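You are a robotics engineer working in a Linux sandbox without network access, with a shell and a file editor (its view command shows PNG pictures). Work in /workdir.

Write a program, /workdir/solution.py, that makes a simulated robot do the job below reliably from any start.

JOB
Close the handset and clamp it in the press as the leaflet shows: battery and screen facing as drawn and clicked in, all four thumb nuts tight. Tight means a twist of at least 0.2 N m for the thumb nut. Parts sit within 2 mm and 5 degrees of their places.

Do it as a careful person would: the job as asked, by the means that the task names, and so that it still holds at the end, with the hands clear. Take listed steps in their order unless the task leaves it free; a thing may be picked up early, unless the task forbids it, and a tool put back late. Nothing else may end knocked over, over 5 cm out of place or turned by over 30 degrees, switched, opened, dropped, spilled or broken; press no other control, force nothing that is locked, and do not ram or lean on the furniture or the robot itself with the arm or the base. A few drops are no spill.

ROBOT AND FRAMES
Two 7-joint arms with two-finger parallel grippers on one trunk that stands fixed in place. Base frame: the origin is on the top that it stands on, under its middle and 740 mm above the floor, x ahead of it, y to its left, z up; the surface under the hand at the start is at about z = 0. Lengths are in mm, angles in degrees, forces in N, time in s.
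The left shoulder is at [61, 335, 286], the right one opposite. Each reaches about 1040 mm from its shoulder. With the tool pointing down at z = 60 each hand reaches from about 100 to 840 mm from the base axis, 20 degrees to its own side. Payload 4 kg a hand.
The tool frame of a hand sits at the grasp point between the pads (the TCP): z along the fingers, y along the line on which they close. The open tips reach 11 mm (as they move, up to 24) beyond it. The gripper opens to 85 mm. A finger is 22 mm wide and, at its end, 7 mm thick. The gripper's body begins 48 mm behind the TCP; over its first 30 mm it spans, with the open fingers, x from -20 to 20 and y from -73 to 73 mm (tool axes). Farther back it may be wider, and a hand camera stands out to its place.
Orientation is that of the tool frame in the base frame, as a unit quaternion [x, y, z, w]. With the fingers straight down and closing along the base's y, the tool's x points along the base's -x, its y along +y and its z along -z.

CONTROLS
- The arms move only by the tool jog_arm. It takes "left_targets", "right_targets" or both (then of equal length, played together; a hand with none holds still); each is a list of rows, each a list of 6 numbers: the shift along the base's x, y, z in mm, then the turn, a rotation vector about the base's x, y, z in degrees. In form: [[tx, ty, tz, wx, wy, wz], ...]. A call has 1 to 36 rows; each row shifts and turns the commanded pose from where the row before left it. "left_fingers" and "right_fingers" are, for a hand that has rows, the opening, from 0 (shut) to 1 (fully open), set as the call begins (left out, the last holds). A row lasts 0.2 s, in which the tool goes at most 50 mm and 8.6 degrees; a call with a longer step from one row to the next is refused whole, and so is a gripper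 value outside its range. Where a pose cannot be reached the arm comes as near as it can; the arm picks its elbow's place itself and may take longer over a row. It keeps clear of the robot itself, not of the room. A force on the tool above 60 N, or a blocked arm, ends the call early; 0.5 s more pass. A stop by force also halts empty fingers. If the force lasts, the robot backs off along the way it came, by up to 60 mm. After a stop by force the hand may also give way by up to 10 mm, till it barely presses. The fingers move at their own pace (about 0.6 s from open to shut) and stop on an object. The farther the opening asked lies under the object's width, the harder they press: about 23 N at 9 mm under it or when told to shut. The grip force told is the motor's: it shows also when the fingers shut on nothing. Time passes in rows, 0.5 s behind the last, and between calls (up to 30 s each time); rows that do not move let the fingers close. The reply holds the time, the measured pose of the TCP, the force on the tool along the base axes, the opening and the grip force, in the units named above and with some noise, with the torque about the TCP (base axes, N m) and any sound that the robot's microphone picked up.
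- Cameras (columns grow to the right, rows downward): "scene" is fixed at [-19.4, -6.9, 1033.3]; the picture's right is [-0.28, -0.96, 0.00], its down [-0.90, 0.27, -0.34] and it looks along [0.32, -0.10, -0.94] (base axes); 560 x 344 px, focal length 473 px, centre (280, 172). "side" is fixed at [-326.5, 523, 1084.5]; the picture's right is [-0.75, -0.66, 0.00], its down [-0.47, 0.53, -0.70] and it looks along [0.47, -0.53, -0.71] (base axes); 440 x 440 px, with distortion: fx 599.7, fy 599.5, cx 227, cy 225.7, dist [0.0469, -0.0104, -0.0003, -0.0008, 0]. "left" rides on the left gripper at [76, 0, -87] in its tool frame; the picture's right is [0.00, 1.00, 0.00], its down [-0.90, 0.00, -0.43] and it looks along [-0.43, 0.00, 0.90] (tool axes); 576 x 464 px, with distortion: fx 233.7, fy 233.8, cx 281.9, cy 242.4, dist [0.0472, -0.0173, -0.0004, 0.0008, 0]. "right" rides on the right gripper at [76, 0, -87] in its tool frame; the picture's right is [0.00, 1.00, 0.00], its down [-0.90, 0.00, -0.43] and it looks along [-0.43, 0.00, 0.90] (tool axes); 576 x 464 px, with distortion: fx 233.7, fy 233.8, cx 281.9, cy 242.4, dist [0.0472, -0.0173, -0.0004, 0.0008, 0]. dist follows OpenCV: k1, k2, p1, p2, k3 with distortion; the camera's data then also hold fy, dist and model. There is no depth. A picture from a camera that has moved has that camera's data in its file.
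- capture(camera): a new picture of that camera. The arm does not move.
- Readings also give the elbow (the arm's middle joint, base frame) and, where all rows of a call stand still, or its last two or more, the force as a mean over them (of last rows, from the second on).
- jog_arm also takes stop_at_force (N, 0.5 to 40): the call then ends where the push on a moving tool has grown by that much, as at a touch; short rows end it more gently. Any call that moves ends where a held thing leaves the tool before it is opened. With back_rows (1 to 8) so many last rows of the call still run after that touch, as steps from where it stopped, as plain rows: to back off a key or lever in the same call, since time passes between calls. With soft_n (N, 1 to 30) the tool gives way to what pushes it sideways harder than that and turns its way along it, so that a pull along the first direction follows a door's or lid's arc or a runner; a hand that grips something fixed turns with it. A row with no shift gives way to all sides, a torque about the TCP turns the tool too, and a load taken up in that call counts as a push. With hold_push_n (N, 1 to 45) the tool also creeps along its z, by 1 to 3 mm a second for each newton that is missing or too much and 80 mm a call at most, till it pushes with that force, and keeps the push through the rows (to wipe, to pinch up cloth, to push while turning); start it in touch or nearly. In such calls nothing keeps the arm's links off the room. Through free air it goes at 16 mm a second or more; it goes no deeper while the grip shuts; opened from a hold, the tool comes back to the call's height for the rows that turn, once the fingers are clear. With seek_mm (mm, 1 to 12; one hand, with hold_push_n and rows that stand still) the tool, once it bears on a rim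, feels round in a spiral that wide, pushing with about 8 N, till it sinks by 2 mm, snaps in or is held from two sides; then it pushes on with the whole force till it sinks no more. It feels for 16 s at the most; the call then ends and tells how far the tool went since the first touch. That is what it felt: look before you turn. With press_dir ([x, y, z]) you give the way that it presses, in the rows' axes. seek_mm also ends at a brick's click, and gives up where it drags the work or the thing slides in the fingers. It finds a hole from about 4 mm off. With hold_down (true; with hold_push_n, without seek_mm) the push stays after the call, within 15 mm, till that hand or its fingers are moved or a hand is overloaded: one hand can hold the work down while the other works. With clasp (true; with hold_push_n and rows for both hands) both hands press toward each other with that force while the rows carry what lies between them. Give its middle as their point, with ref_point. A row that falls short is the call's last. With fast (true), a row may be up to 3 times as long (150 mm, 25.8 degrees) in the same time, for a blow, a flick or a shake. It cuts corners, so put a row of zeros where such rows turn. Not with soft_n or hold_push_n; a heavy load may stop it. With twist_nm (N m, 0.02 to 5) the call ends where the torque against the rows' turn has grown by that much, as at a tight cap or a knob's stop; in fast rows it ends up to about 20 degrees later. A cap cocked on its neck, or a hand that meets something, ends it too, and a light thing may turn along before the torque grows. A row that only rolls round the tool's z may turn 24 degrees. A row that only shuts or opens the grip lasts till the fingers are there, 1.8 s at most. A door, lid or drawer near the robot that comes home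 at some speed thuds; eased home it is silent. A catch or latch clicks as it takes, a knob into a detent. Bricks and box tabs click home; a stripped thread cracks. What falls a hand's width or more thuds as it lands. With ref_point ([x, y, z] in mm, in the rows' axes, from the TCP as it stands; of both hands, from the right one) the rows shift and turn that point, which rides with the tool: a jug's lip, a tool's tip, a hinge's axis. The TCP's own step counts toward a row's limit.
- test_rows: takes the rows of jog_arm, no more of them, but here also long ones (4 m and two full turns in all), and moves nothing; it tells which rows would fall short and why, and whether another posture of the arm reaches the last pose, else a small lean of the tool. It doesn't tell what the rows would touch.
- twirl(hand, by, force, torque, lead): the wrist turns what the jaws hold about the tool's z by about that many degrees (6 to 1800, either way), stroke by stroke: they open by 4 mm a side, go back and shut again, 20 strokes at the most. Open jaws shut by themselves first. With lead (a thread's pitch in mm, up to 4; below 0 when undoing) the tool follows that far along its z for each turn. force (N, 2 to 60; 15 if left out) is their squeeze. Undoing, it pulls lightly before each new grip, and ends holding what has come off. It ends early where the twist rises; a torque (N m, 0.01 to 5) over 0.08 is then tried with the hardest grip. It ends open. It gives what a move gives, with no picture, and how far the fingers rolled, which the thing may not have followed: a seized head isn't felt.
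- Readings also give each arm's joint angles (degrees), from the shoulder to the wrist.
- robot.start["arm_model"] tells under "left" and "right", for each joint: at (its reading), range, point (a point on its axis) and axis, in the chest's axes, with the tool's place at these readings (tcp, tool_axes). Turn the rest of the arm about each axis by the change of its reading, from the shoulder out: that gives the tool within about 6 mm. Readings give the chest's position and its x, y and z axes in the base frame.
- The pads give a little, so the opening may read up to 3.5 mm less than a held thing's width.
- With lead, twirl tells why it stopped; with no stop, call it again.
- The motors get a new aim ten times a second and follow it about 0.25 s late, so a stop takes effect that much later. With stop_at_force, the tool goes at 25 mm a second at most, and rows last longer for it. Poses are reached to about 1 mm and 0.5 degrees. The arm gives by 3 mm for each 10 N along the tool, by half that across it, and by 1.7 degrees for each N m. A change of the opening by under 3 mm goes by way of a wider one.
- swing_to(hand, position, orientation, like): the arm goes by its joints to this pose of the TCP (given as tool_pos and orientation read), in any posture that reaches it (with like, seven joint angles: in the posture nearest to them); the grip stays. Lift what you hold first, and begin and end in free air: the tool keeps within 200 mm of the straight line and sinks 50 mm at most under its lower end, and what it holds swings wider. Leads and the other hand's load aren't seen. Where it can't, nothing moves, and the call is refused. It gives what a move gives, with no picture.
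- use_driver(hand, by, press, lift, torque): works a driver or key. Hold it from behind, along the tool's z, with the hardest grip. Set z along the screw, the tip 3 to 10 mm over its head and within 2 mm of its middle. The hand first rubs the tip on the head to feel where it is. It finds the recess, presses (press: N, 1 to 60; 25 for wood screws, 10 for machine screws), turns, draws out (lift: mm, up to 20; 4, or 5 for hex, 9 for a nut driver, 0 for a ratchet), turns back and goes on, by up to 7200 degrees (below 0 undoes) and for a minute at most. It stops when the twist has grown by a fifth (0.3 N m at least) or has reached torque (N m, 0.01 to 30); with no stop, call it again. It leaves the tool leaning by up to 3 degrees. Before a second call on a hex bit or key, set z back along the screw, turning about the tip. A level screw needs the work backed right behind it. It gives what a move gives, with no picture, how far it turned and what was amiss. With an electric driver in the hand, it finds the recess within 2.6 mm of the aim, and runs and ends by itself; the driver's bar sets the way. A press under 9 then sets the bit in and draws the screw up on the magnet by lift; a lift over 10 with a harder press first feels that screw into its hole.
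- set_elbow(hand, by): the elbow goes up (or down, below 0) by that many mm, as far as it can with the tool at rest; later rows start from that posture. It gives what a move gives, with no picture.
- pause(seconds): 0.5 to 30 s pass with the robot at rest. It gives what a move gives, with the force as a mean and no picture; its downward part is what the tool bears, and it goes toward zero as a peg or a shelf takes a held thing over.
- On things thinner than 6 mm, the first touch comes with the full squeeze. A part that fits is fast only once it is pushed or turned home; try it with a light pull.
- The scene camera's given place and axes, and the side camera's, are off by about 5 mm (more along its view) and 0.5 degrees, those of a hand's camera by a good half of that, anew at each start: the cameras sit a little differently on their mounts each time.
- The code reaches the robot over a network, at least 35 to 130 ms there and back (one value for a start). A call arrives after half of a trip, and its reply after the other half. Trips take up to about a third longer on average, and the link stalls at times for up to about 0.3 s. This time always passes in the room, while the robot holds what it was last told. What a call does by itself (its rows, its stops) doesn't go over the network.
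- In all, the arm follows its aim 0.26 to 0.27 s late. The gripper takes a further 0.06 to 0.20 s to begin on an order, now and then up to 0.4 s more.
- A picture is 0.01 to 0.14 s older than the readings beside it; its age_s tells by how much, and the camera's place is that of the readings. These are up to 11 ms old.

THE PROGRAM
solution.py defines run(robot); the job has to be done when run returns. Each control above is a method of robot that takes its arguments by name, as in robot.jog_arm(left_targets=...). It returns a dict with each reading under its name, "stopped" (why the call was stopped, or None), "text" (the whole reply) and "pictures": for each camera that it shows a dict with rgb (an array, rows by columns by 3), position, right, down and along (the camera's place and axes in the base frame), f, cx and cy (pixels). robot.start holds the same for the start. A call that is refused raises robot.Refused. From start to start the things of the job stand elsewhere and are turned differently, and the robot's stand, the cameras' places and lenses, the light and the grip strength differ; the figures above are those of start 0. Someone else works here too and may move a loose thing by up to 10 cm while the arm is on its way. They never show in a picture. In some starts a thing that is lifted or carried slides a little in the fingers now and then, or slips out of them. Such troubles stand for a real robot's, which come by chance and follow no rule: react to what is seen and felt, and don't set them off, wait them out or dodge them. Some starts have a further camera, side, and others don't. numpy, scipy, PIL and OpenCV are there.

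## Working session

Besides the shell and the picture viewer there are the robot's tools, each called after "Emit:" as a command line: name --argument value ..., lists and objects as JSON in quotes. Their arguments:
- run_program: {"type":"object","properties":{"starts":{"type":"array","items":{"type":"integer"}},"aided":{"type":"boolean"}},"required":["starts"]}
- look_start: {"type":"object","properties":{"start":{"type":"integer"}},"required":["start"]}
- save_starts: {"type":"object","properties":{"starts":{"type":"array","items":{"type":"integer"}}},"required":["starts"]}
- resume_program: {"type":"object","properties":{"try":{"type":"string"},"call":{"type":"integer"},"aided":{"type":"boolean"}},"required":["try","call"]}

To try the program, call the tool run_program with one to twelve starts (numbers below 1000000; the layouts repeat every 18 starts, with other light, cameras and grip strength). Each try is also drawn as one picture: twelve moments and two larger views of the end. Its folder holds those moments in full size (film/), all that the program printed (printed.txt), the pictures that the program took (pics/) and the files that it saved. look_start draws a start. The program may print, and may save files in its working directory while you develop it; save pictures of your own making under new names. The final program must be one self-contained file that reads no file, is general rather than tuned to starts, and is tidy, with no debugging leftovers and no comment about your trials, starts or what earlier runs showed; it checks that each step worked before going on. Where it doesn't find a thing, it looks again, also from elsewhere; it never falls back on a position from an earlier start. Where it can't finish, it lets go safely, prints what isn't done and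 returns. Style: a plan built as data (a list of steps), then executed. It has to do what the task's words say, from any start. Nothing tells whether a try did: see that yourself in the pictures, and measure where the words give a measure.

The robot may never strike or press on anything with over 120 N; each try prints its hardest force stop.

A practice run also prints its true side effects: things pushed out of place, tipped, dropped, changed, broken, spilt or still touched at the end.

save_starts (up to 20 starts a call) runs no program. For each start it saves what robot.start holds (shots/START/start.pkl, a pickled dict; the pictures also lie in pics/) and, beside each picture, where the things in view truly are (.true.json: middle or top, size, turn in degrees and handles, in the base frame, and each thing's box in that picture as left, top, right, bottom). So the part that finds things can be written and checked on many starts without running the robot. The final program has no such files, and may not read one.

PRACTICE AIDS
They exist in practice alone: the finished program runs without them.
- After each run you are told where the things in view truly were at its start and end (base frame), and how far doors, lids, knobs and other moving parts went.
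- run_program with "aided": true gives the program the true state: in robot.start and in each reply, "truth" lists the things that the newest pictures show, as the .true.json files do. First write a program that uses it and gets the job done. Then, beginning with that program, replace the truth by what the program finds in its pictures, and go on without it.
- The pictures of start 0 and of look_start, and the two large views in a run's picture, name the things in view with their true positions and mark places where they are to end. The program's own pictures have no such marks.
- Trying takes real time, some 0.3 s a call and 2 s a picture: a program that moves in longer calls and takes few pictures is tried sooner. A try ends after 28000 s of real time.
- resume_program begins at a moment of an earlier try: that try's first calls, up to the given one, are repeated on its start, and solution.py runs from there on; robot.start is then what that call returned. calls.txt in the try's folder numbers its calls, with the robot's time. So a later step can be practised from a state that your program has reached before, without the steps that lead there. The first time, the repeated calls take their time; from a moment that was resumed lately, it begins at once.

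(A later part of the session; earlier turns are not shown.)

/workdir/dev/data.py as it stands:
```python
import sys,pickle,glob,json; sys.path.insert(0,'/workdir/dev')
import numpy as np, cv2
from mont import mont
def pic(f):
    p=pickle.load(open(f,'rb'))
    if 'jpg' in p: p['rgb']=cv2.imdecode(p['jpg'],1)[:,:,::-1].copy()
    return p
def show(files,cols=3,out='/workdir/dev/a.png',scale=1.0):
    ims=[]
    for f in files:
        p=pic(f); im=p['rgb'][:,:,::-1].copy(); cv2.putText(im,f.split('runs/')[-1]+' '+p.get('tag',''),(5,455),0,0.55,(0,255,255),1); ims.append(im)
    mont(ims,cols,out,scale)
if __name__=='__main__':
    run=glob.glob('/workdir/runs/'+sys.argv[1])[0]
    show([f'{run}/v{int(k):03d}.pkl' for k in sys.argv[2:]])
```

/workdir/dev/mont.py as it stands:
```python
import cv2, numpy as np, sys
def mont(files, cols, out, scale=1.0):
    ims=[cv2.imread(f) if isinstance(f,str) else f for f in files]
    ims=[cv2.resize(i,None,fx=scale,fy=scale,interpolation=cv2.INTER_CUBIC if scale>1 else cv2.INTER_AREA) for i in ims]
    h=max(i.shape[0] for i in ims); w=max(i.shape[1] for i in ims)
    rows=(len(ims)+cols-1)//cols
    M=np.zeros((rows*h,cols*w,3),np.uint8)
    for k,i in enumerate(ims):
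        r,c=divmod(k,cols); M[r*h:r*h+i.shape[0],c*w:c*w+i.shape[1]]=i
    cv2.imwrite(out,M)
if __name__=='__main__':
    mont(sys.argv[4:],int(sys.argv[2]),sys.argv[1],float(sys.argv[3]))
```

```bash
cd /workdir/dev; cat d_job.py
```

```text
# ---------------------------------------------------------------- finding and handling

LOOSE = (BLUE_PAD, HANDSET, BATTERY, SCREEN, RED_PAD, PLATE, NUT, SLEEVE)
TOUR = [(-170, -300), (-170, -150), (-170, 0), (-120, 150), (-20, 290), (40, 150), (40, -150), (40, -300)]
MOUNT_PLAY = (4, 4, 6, 0.5, 0.5, 0.5)


class Worker:
    """The right arm, its camera, and what it knows of the bench."""

    def __init__(self, robot):
        self.robot, self.arm, self.idle, self.mount = robot, Arm(robot, "right"), Arm(robot, "left"), Mount()
        self.fixtures = TRUNK + [column(arm.chain.shoulder, 94, 340) for arm in (self.arm, self.idle)]
        self.base = None
        self.seated = {}        # the parts on the press, by their places in the plan
        self.loose = []         # the parts that lie about
        self.doubts = []        # where a close look did not bear out what was seen from afar
        self.spots = []         # free, level places that parts were taken from
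        self.held = None        # the part in the fingers, at the pose where it was taken
        self.grip = None        # the tool's pose in that part's frame

    @property
    def solids(self):
        parts = [self.base, *self.seated.values(), *self.loose] if self.base else []
        return self.fixtures + [solid for part in parts for solid in part.solids()]

    @property
    def load(self):
        return apply(inverse(self.grip), hull_points(self.held.shape)) if self.held else ()

    def best(self, options, gap, retreat=raised):
        return next(ranked(options, self.arm.chain, hand_balls(gap), self.solids, retreat), None)

    def go(self, pose, gap=None):
        self.arm.travel(pose, self.solids, gap, self.load)

    def look(self, at_load=False):
        self.arm.call("pause", seconds=0.5)
        picture = self.robot.capture(camera="right")["pictures"]["right"]
        return View(picture, self.arm.pose, self.arm.gap, self.mount, () if at_load else self.load)

    def look_at(self, point, height, twist=0, beyond=0):
        """A list with a picture from above the point; it is empty if the hand cannot get there."""
        options = []
        for heading, offset in itertools.product(range(0, 360, 15), (-45, 0, 50, 100, 150)):
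            tool = pointing((*point[:2], height), heading) @ frame((offset, 0, 0))
            options.append((abs(offset - beyond) / 10 + abs(self.arm.chain.twist(tool) - twist) / 8, tool))
        option = self.best(options, 85)
        with contextlib.suppress(Setback):
            if option:
                self.go(option[1], None if self.held else 85)
                return [self.look()]
        return []

    def make_room(self):
        """Take the left hand out of the way, and the right one into its working posture."""
        aside = self.idle.chain.shoulder + (240, 225, 45)
        heading = azimuth(self.idle.chain.wrist(pointing(aside, 0))) + self.idle.chain.twist(self.idle.pose)
        self.idle.move(pointing(aside, heading))
        self.arm.swing(pointing(self.arm.chain.shoulder + (260, -120, -35), -25))

    def find_press(self):
        """Find the base, and correct the camera's mount by looking at it from all round."""
        for twist, y in itertools.product((0, 50, -50), (-450, -150, 130)):
            if found := find(BASE, self.look_at((300, y), 250, twist), 1, lambda point: 150 < point[0] < 520):
                break
        else:
            raise Setback("the press is not to be seen")
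        pose = found[0].pose @ spin(0 if found[0].pose[0, 0] > 0 else 180)
        centre = pose[:3, 3]
        views = self.look_at(centre, 190, 0, -45)
        pose = fit(BASE, pose, views or found[0].views, (10, 10, 0, 0, 0, 5), (8, 5, 3))
        self.base = Part(BASE, pose)
        for twist in (100, 0, -100):
            views += self.look_at(centre, 105, twist, -45)
        pose = fit(BASE, pose, views or found[0].views, (5, 5, 0, 0, 0, 2), (12, 8, 5, 3), MOUNT_PLAY)
        views += self.look_at(centre + (-60, 190, 0), 230) + self.look_at(centre + (0, -190, 0), 230)
        pose = fit(BASE, pose, views or found[0].views, (5, 5, 0, 0, 0, 2), (5, 3, 2, 1.5, 1.5), MOUNT_PLAY)
        self.base = Part(BASE, pose, views=views)
        if sum(support(BASE, pose, view) > 0.4 for view in views) < 3:
            raise Setback("the pictures of the press do not agree")

    def check_press(self):
        """Make sure that the base still stands where it was found."""
        def stands(view):
            pose = fit(BASE, self.base.pose, [view], (3, 3, 0, 0, 0, 2), (3, 2, 1.5))
            return support(BASE, pose, view, 0.4) > 0.4 and norm(pose[:3, 3] - self.base.position) < 3

        if not stands(self.look()) and not any(map(stands, self.look_at(self.base.position, 190, 0, -45))):
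            raise Setback("the press is not where it was")

    def vacant(self, shape, point, strict):
        """Whether a loose part of this shape may lie at this point."""
        ahead, aside = point[:2] - self.base.position[:2]
        taken = [solid for solid in (self.solids if strict else self.fixtures) if solid.size[1] < 1000]
        twins = [part.position for part in self.seated.values() if part.shape is shape]
        return (point[0] > -60 and ahead < 175 and aside < (200 if shape.bore else 400)
                and all(solid.distance(np.r_[point[:2], solid.pose[2, 3]]) > 3 for solid in taken)
                and all(norm(point[:2] - other[:2]) > 14 for other in twins + self.doubts * strict))

    def survey(self, views=()):
        """Find the loose parts. While one is missing, look again, lower and from other sides."""
        views, have = list(views), [part.shape for part in [*self.seated.values(), self.held] if part]
        self.loose = []
        for height, twist, strict in ((230, 0, True), (170, 55, True), (170, -55, False)):
            for offset in TOUR + [(0, 0)] * (not views):
                views += self.look_at(self.base.position[:2] + offset, height, twist)
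            for shape in LOOSE:
                others, wanted = [part for part in self.loose if part.shape is not shape], shape.count - have.count(shape)
                if len(self.loose) - len(others) < wanted:
                    self.loose = others
                    self.loose += find(shape, views, wanted, functools.partial(self.vacant, shape, strict=strict))
            if len(self.loose) + len(have) == sum(shape.count for shape in LOOSE):
                return

    def confirm(self, part):
        """Measure a loose part from close by."""
        shape, view = part.shape, self.look()
        pose = measure(shape, part.pose, part.views + [view]).pose
        pose = fit(shape, pose, [view], (3, 3, 0, 0, 0, 0 if shape.bore and slope(pose) < 60 else 3), (3, 2, 1.5))
        if score(shape, pose, view) < 0.25:
            self.doubts.append(part.position)
            raise Setback(f"the {shape.name} is not where it was seen")
        part.pose = pose

    def pick(self, shape, suits):
        """Take up a loose part, if possible by a grip that suits what comes next."""
        if not any(part.shape is shape for part in self.loose):
            self.survey()
        opening = shape.width + (18 if shape.bore else 12)
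        options = [option for part in self.loose if part.shape is shape for option in grips(part)]
        spare, options = itertools.tee(ranked(options, self.arm.chain, hand_balls(opening), self.solids, backed))
        options = (option for option in options if suits(inverse(option[2].pose) @ option[1]))
        _, tool, part = next(itertools.chain(options, spare), (None,) * 3)
        if part is None:
            raise Setback(f"no {shape.name} is to be seen within reach")
        grip = inverse(part.pose) @ tool
        self.go(backed(tool, HOVER), opening)
        self.confirm(part)
        tool = tips_above(part.pose @ grip, shape.width, part.bottom + 0.8)
        self.arm.move(backed(tool, 25))
        if self.arm.touch(tool, 6) > 3:
            raise Setback(f"the fingers met something on their way to the {shape.name}")
        self.arm.settle(tool)
        self.arm.fingers(shape.width - 9)
        self.loose.remove(part)
        self.held, self.grip = part, inverse(part.pose) @ tool
        self.check_grip()
        self.arm.move(backed(tool, HOVER))
        if slope(part.pose) < 1 and (shape.bore or shape is PLATE):
            self.spots.append(np.r_[part.position[:2], part.bottom])

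    def check_grip(self):
        if abs(self.arm.gap - self.held.shape.width + 0.5) > 3:
            raise Setback(f"the fingers do not hold the {self.held.shape.name}")

    def gauge(self):
        """Measure how the part lies in the fingers; it may have slid."""
        self.check_grip()
        shape, view = self.held.shape, self.look(at_load=True)
        pinch = backed(view.tool, 4 - tip_depth(shape.width))
        play = (2, 0.2, 0.5, 0.2, 1, 0.2) if shape.bore else (3, 0.3, 1, 0.5, 3, 0.5)
        pose = fit(shape, view.tool @ inverse(self.grip), [view], play, axes=pinch)
        if support(shape, pose, view, 0.3) > 0.3:
            self.grip = inverse(pose) @ view.tool

    def placement(self, shape, grip, seats):
        """The best of the seats, each (cost, pose), for a part held by this grip: (cost, tool, seat)."""
        options = []
        for (cost, seat), end, angle in itertools.product(seats, shape.ends, range(0, 360, shape.period)):
            pose = seat @ spin(angle) @ end
            if (pose @ grip)[2, 2] < -0.5:
                options.append((cost, pose @ grip, pose))
        return self.best(options, shape.width + 8)

    def bring(self, shape, seats, entry, most=90):
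        """Fetch a part and hold it over a seat, its underside at the entry's height, the tool leaning
        at most so far. Returns the tool's pose for the part on that seat."""
        def suits(grip):
            return slope(grip) <= most and self.placement(shape, grip, seats)

        for _ in range(4):
            if not self.held:
                self.pick(shape, suits)
            if option := suits(self.grip):
                self.go(raised(option[1], HOVER))
                self.gauge()
                if slope(self.grip) <= most:
                    tool = option[2] @ self.grip
                    over = raised(tool, entry - Part(shape, option[2]).bottom)
                    self.arm.move(over)
                    self.arm.settle(over)
                    return tool
            self.set_aside()
        raise Setback(f"no grip brings the {shape.name} to its place")

    def lower(self, height, force=7, stride=3):
        """Go straight down until something bears. Returns how far above this height the tool is then."""
        self.arm.touch(raised(self.arm.pose, height - 4 - self.arm.pose[2, 3]), force, stride)
        return self.arm.pose[2, 3] - height

    def seek(self):
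        """Press lightly and feel round for the way in."""
        self.arm.jog(np.zeros((3, 6)), hold_push_n=5, seek_mm=4, press_dir=[0, 0, -1])

    def let_go(self):
        """Open the fingers and lift the hand. Returns the part, at the pose where it was left."""
        self.check_grip()
        part = Part(self.held.shape, self.arm.pose @ inverse(self.grip))
        self.arm.fingers(part.shape.width + 8)
        self.held = None
        self.arm.move(raised(self.arm.pose, HOVER))
        return part

    def set_aside(self):
        """Stand a round part on a free spot, to take it anew from above; put any other back."""
        shape = self.held.shape
        seats = [(100, self.held.pose)]
        for spot in self.spots if shape.bore else []:
            seat = frame(spot + UP * shape.size[2] / 2)
            if self.vacant(shape, spot, True) and self.best(grips(Part(shape, seat), 0), shape.width + 18):
                seats.append((0, seat))
        option = self.placement(shape, self.grip, seats)
        if option is None:
            raise Setback(f"there is no free spot for the {shape.name}")
        self.go(raised(option[1], HOVER))
        self.arm.move(raised(option[1], 12))
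        if abs(self.lower(option[1][2, 3], 4)) > 3:
            raise Setback(f"the {shape.name} did not come to rest where it should")
        self.loose.append(self.let_go())

    def inspect(self, place, shape, seat):
        """Make sure by eye that the part just left sits on its seat, and note it there."""
        views, level = [self.look()], Part(shape, seat).bottom
        for twist in (60, -60, None):
            part = measure(shape, seat, views, [level])
            error = step_to(seat, part.pose)
            if part.score > 0.2 and norm(error[:2]) < 2 and abs(error[2]) < 3 and norm(error[3:]) < 5:
                self.seated[place] = Part(shape, moved(seat, error * [1, 1, 0, 0, 0, 1]))
                return
            if twist:
                views += self.look_at(seat[:3, 3], level + 75, twist)
        raise Setback(f"the {shape.name} is not seen in its place")

    def recover(self):
        """Get the hand clear, and forget where the loose parts were."""
        if self.held and self.arm.gap < self.held.shape.width - 3.5:
            self.held = None
        if not self.held:
            self.arm.fingers(self.arm.gap + 10)
        if self.arm.pose[2, 3] < 130 and self.arm.touch(raised(self.arm.pose, HOVER), 10) > 20 and self.held:
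            self.let_go()
        self.loose = []

    def withdraw(self):
        """Put down what is held, and take the hand away from the work."""
        with contextlib.suppress(Setback):
            if self.held:
                self.set_aside()
        with contextlib.suppress(Setback):
            self.go(pointing(self.arm.chain.shoulder + (240, -220, -20), -40))


# ---------------------------------------------------------------- the steps

def prepare(worker, step):
    worker.make_room()
    worker.find_press()
    worker.survey(worker.base.views)


def seat_of(worker, step):
    parts = [worker.base, *worker.seated.values()]
    return next(part.pose for part in parts if part.shape is step.on) @ frame(step.place)


def lay(worker, step, proud=0):
    """Lower a flat part between the guides, or the plate over the studs. It may stay a little proud."""
    seat, deck = seat_of(worker, step), worker.base.position[2] + BASE.size[2] / 2
    entry = deck + 3 + (STUD_TOP if step.shape is PLATE else GUIDE_TOP)
    height = worker.bring(step.shape, [(0, raised(seat, 7))], entry)[2, 3] - 7
    short = worker.lower(height)
    if short > proud + 1.5:
        worker.seek()
        short = worker.lower(height)
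    if not -2 < short < proud + 1.5:
        raise Setback(f"the {step.shape.name} did not go down into its place")
    worker.let_go()
    worker.inspect(step.place, step.shape, seat)


def click_in(worker, step):
    """Lay a part into the handset, rub it round till it clicks, and press on both its ends."""
    arm, snaps = worker.arm, worker.arm.snaps
    if step.place not in worker.seated:
        lay(worker, step, proud=3.5)
    length, _, thickness = step.shape.size
    proud = []
    for along in (0, 0.3 * length, -0.3 * length):
        point = apply(worker.seated[step.place].pose, (along, 0, thickness / 2 + tip_depth(0)))
        tool = pointing(point, azimuth(arm.pose[:3, 0]))
        arm.move(raised(tool, 9), gap=0)
        worker.lower(tool[2, 3] - 3, force=10, stride=1.5)
        for radius in (1.5, 2.5, 3.5):
            if arm.snaps == snaps and arm.pose[2, 3] > tool[2, 3] + 0.4:
                circle = np.r_[[[0, 0, 0]], ring(radius, 0), [[radius, 0, 0], [0, 0, 0]]]
                arm.jog(np.pad(np.diff(circle, axis=0), ((0, 0), (0, 3))), hold_push_n=6)
        proud.append(arm.pose[2, 3] - tool[2, 3])
        arm.move(raised(arm.pose, 9))
    arm.move(raised(tool, HOVER))
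    if proud[-1] > (1.2 if arm.snaps > snaps else 0.4):
        raise Setback(f"the {step.shape.name} did not click in")


def slip_on(worker, step):
    """Slide a sleeve down a stud. Where the fingers have no room, it slides the last bit by itself."""
    seat = seat_of(worker, step)
    entry = worker.base.position[2] + BASE.size[2] / 2 + STUD_TOP + 3
    height = worker.bring(SLEEVE, [(0, seat), (20, raised(seat, 16))], entry)[2, 3]
    if worker.lower(height, force=4) > 3:
        worker.seek()
        if worker.arm.pose[2, 3] > height + 3:
            raise Setback("the sleeve did not go onto its stud")
    worker.let_go()
    worker.check_press()
    worker.seated[step.place] = Part(SLEEVE, seat)


def start_nut(worker, step):
    """Set a nut on a stud's tip and turn it until it withstands a light pull."""
    arm = worker.arm
    tip = worker.base.position[2] + BASE.size[2] / 2 + STUD_TOP
    seat = seat_of(worker, step)
    seat[2, 3] = tip - 1 + NUT.size[2] / 2
    height = worker.bring(NUT, [(0, seat)], tip + 3, most=6)[2, 3]
    worker.lower(height, force=4)
    worker.seek()
    if abs(arm.pose[2, 3] - height) > 2.5:
        raise Setback("the nut did not find its stud")
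    arm.jog(np.tile(np.r_[0, 0, 0, 15 * arm.pose[:3, 2]], (6, 1)), hold_push_n=3)
    if arm.touch(raised(arm.pose, 5), 4, stride=0.7) < 2.5:
        raise Setback("the nut did not take the thread")
    worker.let_go()
    worker.inspect(step.place, NUT, seat)


def screw_down(worker, step):
    """Turn a nut until it bears on the plate with the step's torque."""
    if step.place not in worker.seated:
        start_nut(worker, step)
    arm, nut, seat = worker.arm, worker.seated[step.place], seat_of(worker, step)
    nut.pose[:2, 3] = seat[:2, 3]
    option = worker.best(grips(nut, 5), NUT.width + 12, backed)
    if option is None:
        raise Setback("the nut is out of reach")
    tool = option[1]
    worker.go(backed(tool, HOVER), NUT.width + 12)
    arm.move(backed(tool, 20))
    if arm.touch(tool, 6) > 3:
        raise Setback("the fingers met something on their way to the nut")
    arm.settle(tool)
    tight = False
    while not tight and (left := nut.position[2] - seat[2, 3] + 1.5) > 0.2:
        before = arm.pose[2, 3]
        arm.call("twirl", hand="right", by=min(1800, 360 * left), lead=1.0, torque=step.torque)
        tight = "rose to the torque" in arm.reply["text"]
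        nut.pose[2, 3] -= max(before - arm.pose[2, 3], 0 if tight else 0.3)
    arm.move(backed(arm.pose, HOVER))
    if not tight or nut.position[2] - seat[2, 3] > 1.5:
        raise Setback("the nut did not come tight on the plate")
    nut.pose = seat


# ---------------------------------------------------------------- the plan

@dataclass(frozen=True)
class Step:
    title: str
    action: Callable
    shape: Shape = BASE
    on: Shape = BASE
    place: tuple = ()       # the part's middle in the frame of what it goes on
    torque: float = 0       # N m


PLAN = [
    Step("find the press and the parts", prepare),
    Step("lay the blue pad on the base", lay, BLUE_PAD, BASE, (0, 0, 10)),
    Step("lay the open handset on the pad", lay, HANDSET, BASE, (0, 0, 15.5)),
    Step("click the battery in", click_in, BATTERY, HANDSET, (-3.8, -7.8, -0.1)),
    Step("click the screen in", click_in, SCREEN, HANDSET, (0, 0, 4.1)),
    Step("lay the red pad on the screen", lay, RED_PAD, BASE, (0, 0, 24)),
    *[Step(f"put sleeve {number} on its stud", slip_on, SLEEVE, BASE, (*stud, 17.5))
      for number, stud in enumerate(STUDS, 1)],
    Step("lay the clear plate on", lay, PLATE, BASE, (0, 0, 31)),
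    *[Step(f"{verb} nut {number}", screw_down, NUT, BASE, (*stud, 42.5), torque)
      for verb, torque in (("screw on", 0.08), ("tighten", 0.3)) for number, stud in enumerate(STUDS, 1)],
]
ATTEMPTS = 6


def carry_out(worker, step):
    for _ in range(ATTEMPTS):
        try:
            step.action(worker, step)
            return True
        except Setback as setback:
            print(f"{step.title}: {setback}")
            with contextlib.suppress(Setback):
                worker.recover()
    return False


def run(robot):
    worker = Worker(robot)
    to_do = list(PLAN)
    while to_do and carry_out(worker, to_do[0]):
        to_do.pop(0)
    worker.withdraw()
    print("Not done: " + "; ".join(step.title for step in to_do) if to_do else "The handset is closed and clamped.")
```

```bash
cd /workdir/dev; cat dbg.py spy.py truth.py lg.sh vw.py ed.py mkres.py mk.sh; ls /workdir; ls /workdir/tries 2>/dev/null | tail -20
```

```text
# ---- debugging hooks (development only)
import pickle, time, traceback
np.set_printoptions(precision=1, suppress=True, linewidth=220)
_log = None
def log(*a):
    global _log
    _log = _log or open('log.txt', 'w', buffering=1); _log.write(' '.join(map(str, a)) + '\n')
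class Spy:
    def __init__(s, robot, quiet=False):
        s.r = robot; s.start = robot.start; s.Refused = robot.Refused; s.last = robot.start; s.n = 0; s.k = 0; s.quiet = quiet; s.t0 = time.time(); s.tag = ''; s.truth = None; s.worker = None
        pickle.dump({k: v for k, v in robot.start.items()}, open('start.pkl', 'wb'))
    def __getattr__(s, name):
        def f(**kw):
            r = getattr(s.r, name)(**kw); s.n += 1
            if name == 'capture':
                p = dict(r['pictures'][kw['camera']]); p['jpg'] = cv2.imencode('.png', np.array(p.pop('rgb'))[:, :, ::-1])[1]
                p['read'] = {k: v for k, v in s.last.items() if k.startswith(('right', 'clock'))}; p['truth'] = r.get('truth'); p['tag'] = s.tag; s.truth = r.get('truth'); p['state'] = s.worker and s.dump(s.worker)
                pickle.dump(p, open('v%03d.pkl' % s.k, 'wb')); log('  #%d capture v%03d %s' % (s.n, s.k, s.tag)); s.k += 1
            elif 'clock' in r:
                s.last = r; h = 'left' if 'left_targets' in kw or kw.get('hand') == 'left' else 'right'
                P = np.eye(4); P[:3, :3] = Rotation.from_quat(r[h + '_orientation']).as_matrix(); t = tipping(-P[:3, 2])
                extra = [x[:110] for x in r['text'].split('\n') if not x.startswith(('left', 'right', 'clock', 'chest'))]
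                opts = {k: (len(v) if k.endswith('targets') else round(v * 85) if k.endswith('fingers') else v) for k, v in kw.items() if k not in ('hand', 'position', 'orientation', 'like')}
                if not s.quiet: log('  #%d %s %s t%.0f/%.0f %s h%.1f tilt%.1f gap%.1f F%s Tz%.2f J%s %s' % (s.n, name[:5], ' '.join('%s=%s' % (k.replace('right_', '')[:4], v) for k, v in opts.items()), r['clock'], time.time() - s.t0, r[h + '_tool_pos'], azimuth((frame(turn=-t) @ P)[:3, 0]), norm(t), r[h + '_finger_gap'], np.round(r[h + '_contact_force']).astype(int), r[h + '_ft_torque'][2], str(np.round(r[h + '_joint angles']).astype(int)) + ' E' + str(np.round(r[h + '_elbow']).astype(int)), ' | '.join(extra)))
            else: log('  #%d %s %s' % (s.n, name, r['text'][:200]))
            return r
        return f


# ---- development wrappers: log every step and compare with the truth
_run = run
def _truth(shape, point):
    T = [p for p in true_parts(SPY.truth or []) if p.shape is shape]
    return min(T, key=lambda p: norm(p.position - point)) if T else None
def _cmp(shape, pose):
    t = _truth(shape, pose[:3, 3])
    if t is None: return 'at %s slope %.1f' % (pose[:3, 3], slope(pose))
    if shape is PLATE: t.pose[2, 3] += 0
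    return 'at %s slope %.1f err %s yaw %.1f ttilt %d' % (pose[:3, 3], slope(pose), pose[:3, 3] - t.position, 0 if shape.bore else (azimuth(pose[:3, 0]) - azimuth(t.pose[:3, 0]) + shape.period / 2) % shape.period - shape.period / 2, t.tilt)
def _wrap(name, after=None):
    f = getattr(Worker, name)
    def g(w, *a, **k):
        old = SPY.tag; SPY.tag = name + ' ' + ' '.join(getattr(x, 'shape', x).name for x in a + (w.held,) if isinstance(x, (Shape, Part))); SPY.worker = w
        before = None if w.grip is None else w.grip.copy(); t = time.process_time()
        try: r = f(w, *a, **k)
        except Setback as e: log('SETBACK in', name, e); raise
        finally: SPY.tag = old
        if after: log('@', name, after(w, a, r, before), 'cpu %.1f' % (time.process_time() - t))
        return r
    setattr(Worker, name, g)
_wrap('find_press', lambda w, a, r, b: _cmp(BASE, w.base.pose) + ' mount %s sup %s' % (step_to(np.eye(4), w.mount.error), [round(float(support(BASE, w.base.pose, v)), 2) for v in w.base.views]))
_wrap('survey', lambda w, a, r, b: '\n' + '\n'.join('@    %s %s slope %.0f score %.2f n%d' % (p.shape.name, p.position, slope(p.pose), p.score, len(p.views)) for p in w.loose))
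_wrap('confirm', lambda w, a, r, b: a[0].shape.name + ' ' + _cmp(a[0].shape, a[0].pose))
_wrap('gauge', lambda w, a, r, b: w.held.shape.name + ' change %s ' % step_to(inverse(b), inverse(w.grip)) + _cmp(w.held.shape, w.arm.pose @ inverse(w.grip)))
_wrap('inspect', lambda w, a, r, b: a[1].name + ' off %s ' % step_to(a[2], w.seated[a[0]].pose) + _cmp(a[1], w.seated[a[0]].pose))
_wrap('lower', lambda w, a, r, b: 'short %.1f' % r)
_wrap('check_press', lambda w, a, r, b: '')
ATTEMPTS = 3
for _n in ('pick', 'bring', 'set_aside', 'recover'): _wrap(_n, lambda w, a, r, b: '')
_measure = measure
def measure(shape, pose, views, levels=None):
    p = _measure(shape, pose, views, levels)
    if levels: log('@   measure score %.2f err %s' % (p.score, step_to(pose, p.pose)))
    return p
_carry = carry_out
def carry_out(worker, step):
    log('=== %s  (call %d, t %.0f)' % (step.title, SPY.n, SPY.last['clock'])); SPY.worker = worker
    pickle.dump(dump_state(worker, step), open('state%03d.pkl' % SPY.n, 'wb'))
    return _carry(worker, step)
def dump_state(w, step=None):
    P = lambda p: p and (p.shape.name, p.pose.copy())
    return dict(step=step and PLAN.index(step), base=P(w.base), seated={k: P(p) for k, p in w.seated.items()}, loose=[P(p) for p in w.loose], spots=list(w.spots), held=P(w.held), grip=w.grip, mount=w.mount.error)
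_print = print
def print(*a): log('PRINT', *a); _print('[%d]' % SPY.n, *a)
def run(robot):
    global SPY
    SPY = Spy(robot); SPY.dump = dump_state
    try: _run(SPY)
    except Exception: log(traceback.format_exc()); raise
NAMES = {'press base': BASE, 'blue silicone pad': BLUE_PAD, 'open handset': HANDSET, 'long battery': BATTERY, 'new screen': SCREEN, 'red silicone pad': RED_PAD, 'stop sleeve': SLEEVE, 'press plate': PLATE, 'thumb nut': NUT}
def true_parts(things):
    out = []
    for t in things:
        sh = NAMES.get(t['name'])
        if sh is None: continue
        x, y, z = t['centre']; b = t['foot_top_z'][0]; tilt = t.get('tilt', 0)
        if sh.bore and tilt > 60: pose = frame((x, y, z)) @ spin(t['yaw'] + 90) @ frame(turn=(0, 90, 0))
        elif sh.bore: pose = frame((x, y, b + sh.size[2] / 2 if tilt < 3 else z))
        else: pose = frame((x, y, b + sh.size[2] / 2)) @ spin(t['yaw'] + 90)
        p = Part(sh, pose); p.tilt = tilt; out.append(p)
    return out
#!/bin/bash
# lg.sh run from to : compact log
awk -v a="#$2 " -v b="#$3 " 'index($0,a){f=1} index($0,b){exit} f' /workdir/runs/$1/log.txt | sed -E 's/ J\[[^]]*\] E\[[^]]*\]//; s/stopped in row ([0-9]+) \(right hand\): the force on the tool changed.*/STOP\1/; s/the right tool went since the first touch/went/; s/ cpu [0-9.]+$//; s/jog_a targ=/j/; s/ Tz-?[0-9.]+//' | grep -v "pause\|^@ pick\|^@ bring" | cut -c1-${4:-170}
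from ds import *
SH={s.name:s for s in (BASE,BLUE_PAD,HANDSET,BATTERY,SCREEN,RED_PAD,SLEEVE,PLATE,NUT)}
def rv(run,k):
    f=glob.glob(f'/workdir/runs/{run}/v{k:03d}.pkl')[0]; p=pic(f); m=Mount(); m.error=p['state']['mount']
    v=View(p,tool_of(p),p['read']['right_finger_gap'],m); v.tag=p['tag']; v.truth=p['truth']; v.state=p['state']; return v
def crop(v,point,half=110,k=3,items=()):
    im=draw(v,list(items),k,None,False); c=np.clip((v.project(np.array(point,float))*k).astype(int),half*k,np.array(im.shape[1::-1])-half*k)
    return im[c[1]-half*k:c[1]+half*k,c[0]-half*k:c[0]+half*k].copy()
def sub(f,a,b):
    s=open(f).read(); assert s.count(a)==1,(f,s.count(a),a); open(f,'w').write(s.replace(a,b))
def span(f,a,b,new):
    s=open(f).read(); i=s.index(a); j=s.index(b,i) if b else len(s); open(f,'w').write(s[:i]+new+s[j:])
"""mkres.py RUN STATEFILE [experiment.py]: solution.py that goes on from a saved state"""
import sys,pickle,base64,subprocess
sys.path.insert(0,'/workdir/dev')
run,sf=sys.argv[1:3]
st=pickle.load(open(f'/workdir/runs/{run}/start.pkl','rb')); state=pickle.load(open(f'/workdir/runs/{run}/{sf}.pkl','rb')); state=state.get('state',state)
subprocess.run('./mk.sh a_core b_parts c_see d_job dbg truth spy',shell=True,cwd='/workdir/dev')
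blob=base64.b64encode(pickle.dumps((st['arm_model'],state))).decode()
open('/workdir/solution.py','a').write(f'''
import base64
MODEL, STATE = pickle.loads(base64.b64decode("{blob}"))
SH = {{s.name: s for s in (BASE,) + LOOSE}}
def experiment(w):
    for step in PLAN[STATE['step']:{sys.argv[4] if len(sys.argv)>4 else ''}]:
        if not carry_out(w, step): break
    w.withdraw()
def _run(robot):
    robot.start['arm_model'] = MODEL
    w = Worker(robot); robot.worker = w; P = lambda p: p and Part(SH[p[0]], p[1])
    w.base, w.seated, w.loose = P(STATE['base']), {{k: P(p) for k, p in STATE['seated'].items()}}, [P(p) for p in STATE['loose']]
    w.spots, w.held, w.grip, w.mount.error = STATE['spots'], P(STATE['held']), STATE['grip'], STATE['mount']
    experiment(w)
'''+(open(sys.argv[3]).read() if len(sys.argv)>3 and sys.argv[3]!='-' else ''))
#!/bin/bash
# mk.sh parts... -> solution.py
cd /workdir/dev; for f in "$@"; do cat $f.py; echo; echo; done > ../solution.py; python -m py_compile ../solution.py
__pycache__
dev
pics
runs
shots
solution.py
start0
```

```bash
cd /workdir/dev; ls ../runs | tail -8; grep -n "===\|SETBACK\|PRINT" ../runs/021_start7/log.txt | cut -c1-150; ./lg.sh 021_start7 412 445 200
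```

```text
017_start2
018_start2
019_start2
020_start2
021_start0
021_start1
021_start2
021_start7
1:=== find the press and the parts  (call 0, t 0)
67:=== lay the blue pad on the base  (call 49, t 68)
101:=== lay the open handset on the pad  (call 75, t 128)
133:=== click the battery in  (call 99, t 154)
174:=== click the screen in  (call 129, t 191)
211:=== lay the red pad on the screen  (call 155, t 227)
241:=== put sleeve 1 on its stud  (call 177, t 250)
267:=== put sleeve 2 on its stud  (call 196, t 277)
296:=== put sleeve 3 on its stud  (call 218, t 303)
306:SETBACK in pick the fingers do not hold the sleeve
307:SETBACK in bring the fingers do not hold the sleeve
308:PRINT put sleeve 3 on its stud: the fingers do not hold the sleeve
372:=== put sleeve 4 on its stud  (call 274, t 386)
399:=== lay the clear plate on  (call 294, t 416)
425:=== screw on nut 1  (call 312, t 436)
460:=== screw on nut 2  (call 339, t 648)
502:=== screw on nut 3  (call 373, t 879)
543:=== screw on nut 4  (call 406, t 1120)
587:PRINT screw on nut 4: the nut did not find its stud
624:SETBACK in confirm the thumb nut is not where it was seen
625:SETBACK in pick the thumb nut is not where it was seen
626:SETBACK in bring the thumb nut is not where it was seen
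627:PRINT screw on nut 4: the thumb nut is not where it was seen
664:SETBACK in confirm the thumb nut is not where it was seen
665:SETBACK in pick the thumb nut is not where it was seen
666:SETBACK in bring the thumb nut is not where it was seen
667:PRINT screw on nut 4: the thumb nut is not where it was seen
672:PRINT Not done: screw on nut 4; tighten nut 1; tighten nut 2; tighten nut 3; tighten nut 4
  #412 j6 stop=6 t1131/1314 [181.2, -462.4, 27.1] h-45.0 tilt13.7 gap43.4 F[-1  0  0] 
  #413 j1 fing=16 t1133/1316 [181.4, -462.5, 27.0] h-45.0 tilt13.7 gap24.3 F[1 0 0] 
  #414 j2 t1134/1317 [188.5, -470.4, 74.0] h-44.9 tilt14.1 gap24.3 F[0 0 1] 
  #415 j4 t1136/1320 [298.4, -562.7, 79.7] h-45.0 tilt14.1 gap24.3 F[ 0  0 -1] 
  #416 j1 t1136/1321 [296.7, -564.4, 43.8] h-44.9 tilt13.7 gap24.3 F[0 1 0] 
  #417 j6 stop=4 t1138/1324 [296.5, -564.6, 31.6] h-44.9 tilt13.6 gap24.3 F[0 0 0] STOP6
@ lower short -0.5
  #418 j1 fing=34 t1139/1325 [296.5, -564.6, 31.5] h-44.9 tilt13.6 gap33.2 F[0 0 0] 
  #419 j2 t1140/1326 [295.8, -564.3, 80.0] h-45.0 tilt13.5 gap33.2 F[0 1 0] 
@ set_aside 
  #420 j2 fing=44 t1142/1327 [292.6, -561.2, 79.5] h-44.9 tilt0.4 gap43.1 F[ 0 -1  0] 
  #422 capture v065 confirm thumb nut
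@ confirm thumb nut at [ 291.3 -558.5    7.5] slope 0.0 err [-1.7  2.5 -5. ] yaw 0.0 ttilt 0
  #423 j1 t1144/1329 [290.7, -558.5, 52.6] h-44.9 tilt0.3 gap43.1 F[-1  0  0] 
  #424 j5 stop=6 t1145/1330 [291.4, -558.0, 27.8] h-44.9 tilt0.3 gap43.1 F[0 1 0] 
  #425 j1 t1146/1330 [291.3, -557.5, 27.7] h-44.9 tilt0.5 gap43.1 F[1 0 0] 
  #426 j1 t1147/1331 [290.8, -559.1, 27.8] h-44.8 tilt0.2 gap43.1 F[1 0 0] 
  #427 j1 t1148/1331 [292.1, -558.5, 27.8] h-44.8 tilt0.2 gap43.1 F[0 0 0] 
  #428 j1 t1149/1332 [291.1, -558.8, 28.7] h-44.8 tilt0.5 gap43.1 F[0 1 0] 
  #429 j1 t1150/1333 [291.4, -558.2, 27.6] h-45.3 tilt0.3 gap43.1 F[-1  0  0] 
  #430 j1 fing=16 t1151/1334 [291.4, -559.2, 29.1] h-45.4 tilt0.1 gap23.7 F[-1 -1  5] 
  #431 j2 t1152/1336 [291.8, -557.8, 74.8] h-44.9 tilt0.1 gap23.7 F[0 0 0] 
  #432 j5 t1155/1338 [396.7, -453.3, 124.2] h-14.8 tilt0.0 gap23.7 F[ 0 -1  0] 
  #434 capture v066 gauge thumb nut
@ gauge thumb nut change [-1.7 -0.  -0.1 -0.   0.  -0. ] at [ 395.1 -452.8  104. ] slope 0.0 err [-3.9  1.2 -4.5] yaw 0.0 ttilt 1
  #435 j2 t1158/1341 [399.7, -452.2, 80.3] h-14.8 tilt0.0 gap23.7 F[-1  0  0] 
  #436 j1 t1159/1342 [398.0, -452.8, 81.1] h-14.8 tilt0.0 gap23.7 F[0 0 0] 
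  #437 j1 t1160/1343 [399.7, -452.2, 80.9] h-14.8 tilt0.0 gap23.7 F[0 0 0] 
  #438 j1 t1161/1344 [398.6, -453.3, 80.9] h-14.8 tilt0.0 gap23.7 F[0 1 0] 
  #439 j3 stop=4 t1162/1346 [398.6, -453.1, 72.6] h-14.8 tilt0.0 gap23.7 F[-1  0  0] 
@ lower short -4.1
  #440 j3 hold=5 seek=4 pres=[0, 0, -1] t1171/1365 [394.6, -453.2, 71.8] h-15.2 tilt0.3 gap23.7 F[ 0 -1 -1] went: [-3.8, 0.1, -0.9] | stopped in row 3 (right hand): it sank and bears again, or is held
PRINT screw on nut 4: the nut did not find its stud
  #441 j10 stop=10 t1172/1367 [394.9, -453.3, 72.1] h-15.3 tilt0.4 gap23.7 F[ 0 -1 -1] STOP3
  #442 j1 fing=34 t1173/1369 [393.8, -452.8, 71.8] h-15.3 tilt0.4 gap34.0 F[0 0 0] 
  #443 j2 t1174/1370 [394.0, -452.9, 120.6] h-15.3 tilt0.4 gap34.0 F[ 1  0 -1] 
@ recover 
  #444 j10 fing=85 t1177/1371 [175.0, -705.2, 230.4] h-74.8 tilt0.3 gap85.3 F[-1  0  1] 
```

```bash
cd /workdir/dev; grep -n "^@" ../runs/021_start7/log.txt | grep -v "@ pick\|@ bring" | cut -c1-190 | head -120; cat ds.py p11.py
```

```text
25:@ find_press at [ 345.1 -404.4    8. ] slope 0.0 err [0.1 0.6 0. ] yaw 0.1 ttilt 0 mount [-1.7  3.6  0.6 -0.3  0.  -0.1] sup [0.98, 0.95, 0.92, 0.95, 0.93, 0.9] cpu 0.6
52:@ survey 
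53:@    blue pad [ 265.8 -273.9   16. ] slope 0 score 0.96 n8
54:@    open handset [ 412.8 -272.8   17.5] slope 0 score 0.73 n10
55:@    battery [ 337.2 -108.    16. ] slope 0 score 0.79 n6
56:@    screen [ 264.6 -184.    16. ] slope 0 score 0.91 n6
57:@    red pad [ 411.8 -182.3   16.5] slope 0 score 0.96 n5
58:@    clear plate [ 423.  -589.5    9. ] slope 0 score 0.94 n5
59:@    thumb nut [ 293.1 -560.4   12.5] slope 0 score 0.64 n11
60:@    thumb nut [ 221.7 -673.2   12.5] slope 0 score 0.58 n6
61:@    thumb nut [ 176.1 -458.8    7.5] slope 0 score 0.54 n9
62:@    thumb nut [  85.2 -688.4    7.5] slope 0 score 0.47 n4
63:@    sleeve [ 464.7 -382.1    9.5] slope 0 score 0.82 n10
64:@    sleeve [ 147.2 -614.6   11.3] slope 8 score 0.81 n5
65:@    sleeve [ 391.8 -682.7   14.5] slope 0 score 0.78 n4
66:@    sleeve [ 177.5 -343.6    9.5] slope 0 score 0.77 n11 cpu 35.9
71:@ confirm blue pad at [ 265.7 -273.8   16. ] slope 0.0 err [-0.3  0.2  0. ] yaw -0.3 ttilt 0 cpu 0.2
86:@ gauge blue pad change [ 0.7 -0.7 -0.7  0.4 -0.5  0.1] at [ 344.8 -404.1   72.5] slope 0.7 err [-0.2  0.9  1.5] yaw 0.8 ttilt 1 cpu 0.0
94:@ lower short 0.3 cpu 0.0
99:@   measure score 0.63 err [-0.4 -0.3  0.   0.   0.  -0.1]
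100:@ inspect blue pad off [-0.4 -0.3  0.   0.   0.  -0.1] at [ 344.7 -404.7   18. ] slope 0.0 err [-0.3  0.3  0. ] yaw -0.1 ttilt 0 cpu 0.0
105:@ confirm open handset at [ 412.9 -272.2   17.5] slope 0.0 err [-0.1  0.8  0. ] yaw -0.3 ttilt 0 cpu 0.3
119:@ gauge open handset change [ 0.3 -0.4 -0.  -0.1 -0.5  0.1] at [ 346.3 -404.    77.3] slope 0.5 err [0.3 0.  0.8] yaw -0.1 ttilt 0 cpu 0.0
126:@ lower short 0.1 cpu 0.0
131:@   measure score 0.67 err [-0.   0.1  0.   0.   0.   0.2]
132:@ inspect open handset off [-0.   0.1  0.   0.   0.   0.2] at [ 345.  -404.3   23.5] slope 0.0 err [0.  0.7 0. ] yaw 0.3 ttilt 0 cpu 0.0
137:@ confirm battery at [ 337.2 -107.8   16. ] slope 0.0 err [0.2 1.2 0. ] yaw -0.3 ttilt 0 cpu 0.1
148:@ gauge battery change [-0.5 -0.3  0.1  0.  -0.5 -0.3] at [ 340.1 -412.6   76.7] slope 0.8 err [-0.9  0.4 -0.3] yaw 0.8 ttilt 0 cpu 0.0
154:@ lower short 3.7 cpu 0.0
159:@   measure score 0.42 err [-1.3  0.9  0.   0.   0.   0.1]
160:@ inspect battery off [-1.3  0.9  0.   0.   0.   0.1] at [ 339.9 -411.2   23.4] slope 0.0 err [-1.1  2.8 -1.6] yaw -0.6 ttilt 0 cpu 0.0
163:@ lower short 2.9 cpu 0.0
167:@ lower short 3.1 cpu 0.0
171:@ lower short 3.2 cpu 0.0
178:@ confirm screen at [ 265.  -183.9   16. ] slope 0.0 err [0.  0.1 0. ] yaw -0.3 ttilt 0 cpu 0.2
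187:@ gauge screen change [-0.2 -0.4 -0.1  0.  -0.7 -0.1] at [ 344.7 -403.7   83. ] slope 1.1 err [-0.3  0.3  1. ] yaw 0.4 ttilt 1 cpu 0.0
191:@ lower short 1.6 cpu 0.0
196:@   measure score 0.69 err [ 0.6  0.2  1.8  0.6  0.2 -0.3]
197:@ inspect screen off [ 0.6  0.2  0.   0.   0.  -0.3] at [ 345.6 -404.1   27.6] slope 0.0 err [-0.4  0.9 -1.4] yaw 0.0 ttilt 0 cpu 0.0
200:@ lower short 3.0 cpu 0.0
204:@ lower short 2.8 cpu 0.0
208:@ lower short 2.7 cpu 0.0
215:@ confirm red pad at [ 412.  -182.2   16.5] slope 0.0 err [0.  0.8 0. ] yaw -0.3 ttilt 0 cpu 0.1
224:@ gauge red pad change [-1.1 -0.4 -0.7  0.2 -0.7 -0.1] at [ 344.3 -404.3   86.9] slope 0.7 err [-0.7  0.7  0.4] yaw 0.4 ttilt 1 cpu 0.0
234:@ lower short 0.7 cpu 0.0
239:@   measure score 0.64 err [-0.5 -0.1  0.   0.   0.   0.1]
240:@ inspect red pad off [-0.5 -0.1  0.   0.   0.   0.1] at [ 344.6 -404.5   32. ] slope 0.0 err [-0.4  0.5 -0.5] yaw 0.2 ttilt 0 cpu 0.0
245:@ confirm sleeve at [ 392.1 -682.2   14.5] slope 0.0 err [0.1 0.8 0. ] yaw 0.0 ttilt 0 cpu 0.1
256:@ gauge sleeve change [-0.3 -0.  -0.  -0.   0.   0. ] at [ 396.1 -356.2   72.8] slope 0.4 err [0.1 0.8 0.3] yaw 0.0 ttilt 1 cpu 0.0
260:@ lower short 33.3 cpu 0.0
266:@ check_press  cpu 0.0
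271:@ confirm sleeve at [ 464.1 -382.2    9.5] slope 0.0 err [-0.9  0.8  0. ] yaw 0.0 ttilt 0 cpu 0.2
281:@ gauge sleeve change [ 0.  -0.1 -0.  -0.   0.1  0. ] at [ 293.5 -452.2   73.7] slope 0.2 err [-0.5  0.8  0.2] yaw 0.0 ttilt 0 cpu 0.0
290:@ lower short 0.3 cpu 0.0
295:@ check_press  cpu 0.0
300:@ confirm sleeve at [ 148.  -614.1    9.5] slope 0.0 err [-1.   0.9  0. ] yaw 0.0 ttilt 0 cpu 0.1
311:@ recover  cpu 0.0
341:@ survey 
342:@    clear plate [ 422.8 -589.6    9. ] slope 0 score 0.90 n5
343:@    thumb nut [ 221.6 -673.    12.5] slope 0 score 0.54 n5
344:@    thumb nut [  85.6 -688.3    7.5] slope 0 score 0.48 n4
345:@    thumb nut [ 292.7 -560.2   12.5] slope 0 score 0.47 n7
346:@    thumb nut [ 176.1 -458.8    7.5] slope 0 score 0.47 n7
347:@    sleeve [  82.3 -633.2   11.6] slope 9 score 0.75 n5
348:@    sleeve [ 177.8 -343.8    9.5] slope 0 score 0.73 n6 cpu 9.3
352:@ confirm sleeve at [  83.1 -633.5    9.5] slope 0.0 err [-0.9  0.5  0. ] yaw 0.0 ttilt 0 cpu 0.1
362:@ gauge sleeve change [-0.1 -0.1 -0.  -0.   0.1 -0. ] at [ 292.4 -357.2   87.5] slope 0.2 err [0.4 0.8 0. ] yaw 0.0 ttilt 0 cpu 0.0
366:@ lower short -3.8 cpu 0.0
371:@ check_press  cpu 0.0
376:@ confirm sleeve at [ 177.5 -344.1    9.5] slope 0.0 err [-1.5 -0.1  0. ] yaw 0.0 ttilt 0 cpu 0.1
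388:@ gauge sleeve change [-0.6 -0.  -0.  -0.   0.   0. ] at [ 396.6 -452.4   90.9] slope 0.2 err [-0.4  1.6  0.4] yaw 0.0 ttilt 0 cpu 0.0
392:@ lower short 17.3 cpu 0.0
398:@ check_press  cpu 0.0
403:@ confirm clear plate at [ 423.7 -589.7    9. ] slope 0.0 err [0.7 0.3 0. ] yaw 0.2 ttilt 0 cpu 0.1
412:@ gauge clear plate change [-0.  -0.2 -1.2  0.4  0.3  0.3] at [ 343.9 -404.9   94.4] slope 0.2 err [-0.1  0.1  0.4] yaw -0.3 ttilt 0 cpu 0.0
418:@ lower short 1.0 cpu 0.0
423:@   measure score 0.37 err [ 0.6 -0.7  0.   0.   0.   0.2]
424:@ inspect clear plate off [ 0.6 -0.7  0.   0.   0.   0.2] at [ 345.7 -405.1   39. ] slope 0.0 err [-0.3 -0.1  0. ] yaw 0.3 ttilt 0 cpu 0.0
429:@ confirm thumb nut at [ 293.  -559.4   12.5] slope 0.0 err [0.  0.6 0. ] yaw 0.0 ttilt 0 cpu 0.1
438:@ gauge thumb nut change [-0.1 -0.1  0.  -0.   0.1  0. ] at [ 395.6 -356.8  104.6] slope 0.2 err [-0.4  0.2  0.1] yaw 0.0 ttilt 1 cpu 0.0
442:@ lower short 0.4 cpu 0.0
450:@   measure score 0.57 err [ 0.1 -0.2  0.   0.   0.   0. ]
451:@ inspect thumb nut off [ 0.1 -0.2  0.   0.   0.   0. ] at [ 397.1 -356.5   56.5] slope 0.0 err [0.1 0.5 0. ] yaw 0.0 ttilt 0 cpu 0.0
464:@ confirm thumb nut at [  86.5 -687.4    7.5] slope 0.0 err [0.5 0.6 0. ] yaw 0.0 ttilt 0 cpu 0.1
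474:@ gauge thumb nut change [-0.  -0.1  0.  -0.   0.1  0. ] at [ 293.  -452.1  105.2] slope 0.3 err [ 0.  -0.1 -0.3] yaw 0.0 ttilt 1 cpu 0.0
481:@ lower short 0.1 cpu 0.0
489:@   measure score 0.59 err [-0.3 -1.3  0.   0.   0.   0. ]
490:@ inspect thumb nut off [-0.3 -1.3  0.   0.   0.   0. ] at [ 292.9 -453.8   56.5] slope 0.0 err [-0.1  0.2  0. ] yaw 0.0 ttilt 0 cpu 0.0
506:@ confirm thumb nut at [ 222.2 -672.6   12.5] slope 0.0 err [0.2 0.4 0. ] yaw 0.0 ttilt 0 cpu 0.1
521:@ gauge thumb nut change [-0.3 -0.  -0.  -0.   0.   0. ] at [ 292.8 -356.8  103.6] slope 0.1 err [-0.2  0.2  0.1] yaw 0.0 ttilt 1 cpu 0.0
526:@ lower short 0.9 cpu 0.0
534:@   measure score 0.56 err [-0.7 -0.9  0.   0.   0.   0. ]
535:@ inspect thumb nut off [-0.7 -0.9  0.   0.   0.   0. ] at [ 292.3 -357.4   56.5] slope 0.0 err [0.3 0.6 0. ] yaw 0.0 ttilt 0 cpu 0.0
548:@ confirm thumb nut at [ 176.9 -458.4    7.5] slope 0.0 err [-0.1  0.6  0. ] yaw 0.0 ttilt 0 cpu 0.1
557:@ lower short -0.5 cpu 0.0
560:@ set_aside  cpu 0.1
564:@ confirm thumb nut at [ 291.3 -558.5    7.5] slope 0.0 err [-1.7  2.5 -5. ] yaw 0.0 ttilt 0 cpu 0.0
578:@ gauge thumb nut change [-1.7 -0.  -0.1 -0.   0.  -0. ] at [ 395.1 -452.8  104. ] slope 0.0 err [-3.9  1.2 -4.5] yaw 0.0 ttilt 1 cpu 0.0
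585:@ lower short -4.1 cpu 0.0
591:@ recover  cpu 0.0
619:@ survey 
620:@    thumb nut [ 304.1 -319.9   12.5] slope 0 score 0.49 n1 cpu 1.6
630:@ recover  cpu 0.0
659:@ survey 
660:@    thumb nut [ 293.4 -489.8   12.5] slope 0 score 0.46 n1 cpu 1.8
670:@ recover  cpu 0.0
import sys,pickle,glob,time,os; sys.path.insert(0,'/workdir/dev'); sys.path.insert(0,'/workdir')
import numpy as np, cv2
np.set_printoptions(precision=2, suppress=True, linewidth=220)
cv2.setNumThreads(1)
G={}
for f in ['a_core','b_parts','c_see','truth']:
    if os.path.exists(f'/workdir/dev/{f}.py'): exec(compile(open(f'/workdir/dev/{f}.py').read(),f'/workdir/dev/{f}.py','exec'),globals())
from data import pic
from mont import mont
RUNS={int(r.split('start')[1]):r for r in glob.glob('/workdir/runs/01[23]_start*')}
def tool_of(p):
    T=frame(p['read']['right_tool_pos']); T[:3,:3]=Rotation.from_quat(p['read']['right_orientation']).as_matrix(); return T
def files(s): return sorted(glob.glob(RUNS[s]+'/v*.pkl'))
def truths(s): return true_parts(pickle.load(open(RUNS[s]+'/things.pkl','rb')))
def view(f,mount):
    p=pic(f); v=View(p,tool_of(p),p['read']['right_finger_gap'],mount); v.tag=p['tag']; v.truth=p['truth']; return v
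def views(s,cal=True):
    m=Mount()
    if cal: m.error=pickle.load(open('/workdir/dev/cals.pkl','rb'))[s]
    return [view(f,m) for f in files(s)]
def draw(v,items,k=3,half=None,mask=True):
    im=cv2.resize(np.uint8(v.image[:,:,::-1]),None,fx=k,fy=k,interpolation=cv2.INTER_CUBIC)
    if mask:
        for c in cv2.findContours(v.free,cv2.RETR_LIST,cv2.CHAIN_APPROX_SIMPLE)[0]: cv2.polylines(im,[c*k+k//2],True,(255,0,255),1)
    for sh,pose in items:
        pts=edges(sh,apply(inverse(pose),v.camera[:3,3]))[0]
        for u in (v.project(apply(pose,pts))+.5)*k-.5: cv2.circle(im,tuple(np.int32(u*8)),9,(0,255,0),-1,cv2.LINE_AA,3)
    if half:
        c=np.clip((v.project(items[0][1][:3,3])*k).astype(int),half,np.array(im.shape[1::-1])-half); im=im[c[1]-half:c[1]+half,c[0]-half:c[0]+half].copy()
    return im
from ds import *
from multiprocessing import Pool
def one(s):
    V=views(s); P=truths(s); out=[]; found=[]; t=time.time()
    st=pickle.load(open(RUNS[s]+'/start.pkl','rb')); fixed=TRUNK+[column(Chain(st,'right').shoulder,94,340)]
    for sh in (BASE,BLUE_PAD,HANDSET,BATTERY,SCREEN,RED_PAD,PLATE,NUT,SLEEVE):
        solids=fixed+[x for p in found for x in p.solids()]
        def vacant(pt): return pt[0]>-25 and all(x.distance(np.r_[pt[:2],x.pose[2,3]])>3 for x in solids if x.pose[2,3]<60 or x is fixed[-1]) and (not found or pt[0]<found[0].position[0]+175 and pt[1]<found[0].position[1]+(200 if sh.bore else 400))
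        F=find(sh,V[:9] if sh is not BASE else V[:5],sh.count,vacant); found+=F; T=[p for p in P if p.shape is sh]
        for f in F:
            p=min(T,key=lambda p:norm(p.position-f.position)); e=step_to(p.pose,f.pose)
            hv=[v for v in V[9:] if v.tag.endswith(sh.name) and norm(apply(inverse(v.tool),f.position)[:2])<14]
            h=measure(sh,f.pose,f.views+hv[:1]); h.pose=fit(sh,h.pose,hv[:1],(3,3,0,0,0,0 if sh.bore else 3),(3,2,1.5)) if hv else h.pose; eh=step_to(p.pose,h.pose)
            out.append((s,sh.name,e,eh,f.score,len(f.views),p.tilt,slope(f.pose),slope(h.pose),score(sh,h.pose,hv[0]) if hv else -1,f.position))
        if len(F)<len(T): print(s,'MISSING',sh.name,[p.position for p in T if all(norm(p.position-f.position)>10 for f in F)])
    return out,time.time()-t
if __name__=='__main__':
    R=Pool(2).map(one,range(18)); print('time',np.mean([r[1] for r in R])); R=[x for r in R for x in r[0]]
    for n in dict.fromkeys(r[1] for r in R):
        A=[r for r in R if r[1]==n]; good=[r for r in A if norm(r[2][:3])<4 and r[6]<3 and r[7]<1]
        for r in A:
            if not any(r is g for g in good) or (n in('open handset','battery','screen') and abs(r[2][5])>3): print('    ODD',r[0],r[1],r[10],r[2][:3],'score %.2f n%d tilt %d/%.0f/%.0f hover %.2f'%r[4:10])
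        E=np.array([r[2] for r in good]); H=np.array([r[3] for r in good]); E[:,5]=(E[:,5]+90)%180-90; H[:,5]=(H[:,5]+90)%180-90; k=[0,1,2,5]
        print(n,len(good),'survey',E[:,k].mean(0),E[:,k].std(0),'hover',H[:,k].mean(0),H[:,k].std(0),'minscore',np.sort([r[4] for r in good])[:3],np.sort([r[9] for r in good if r[9]>=0])[:4])
```

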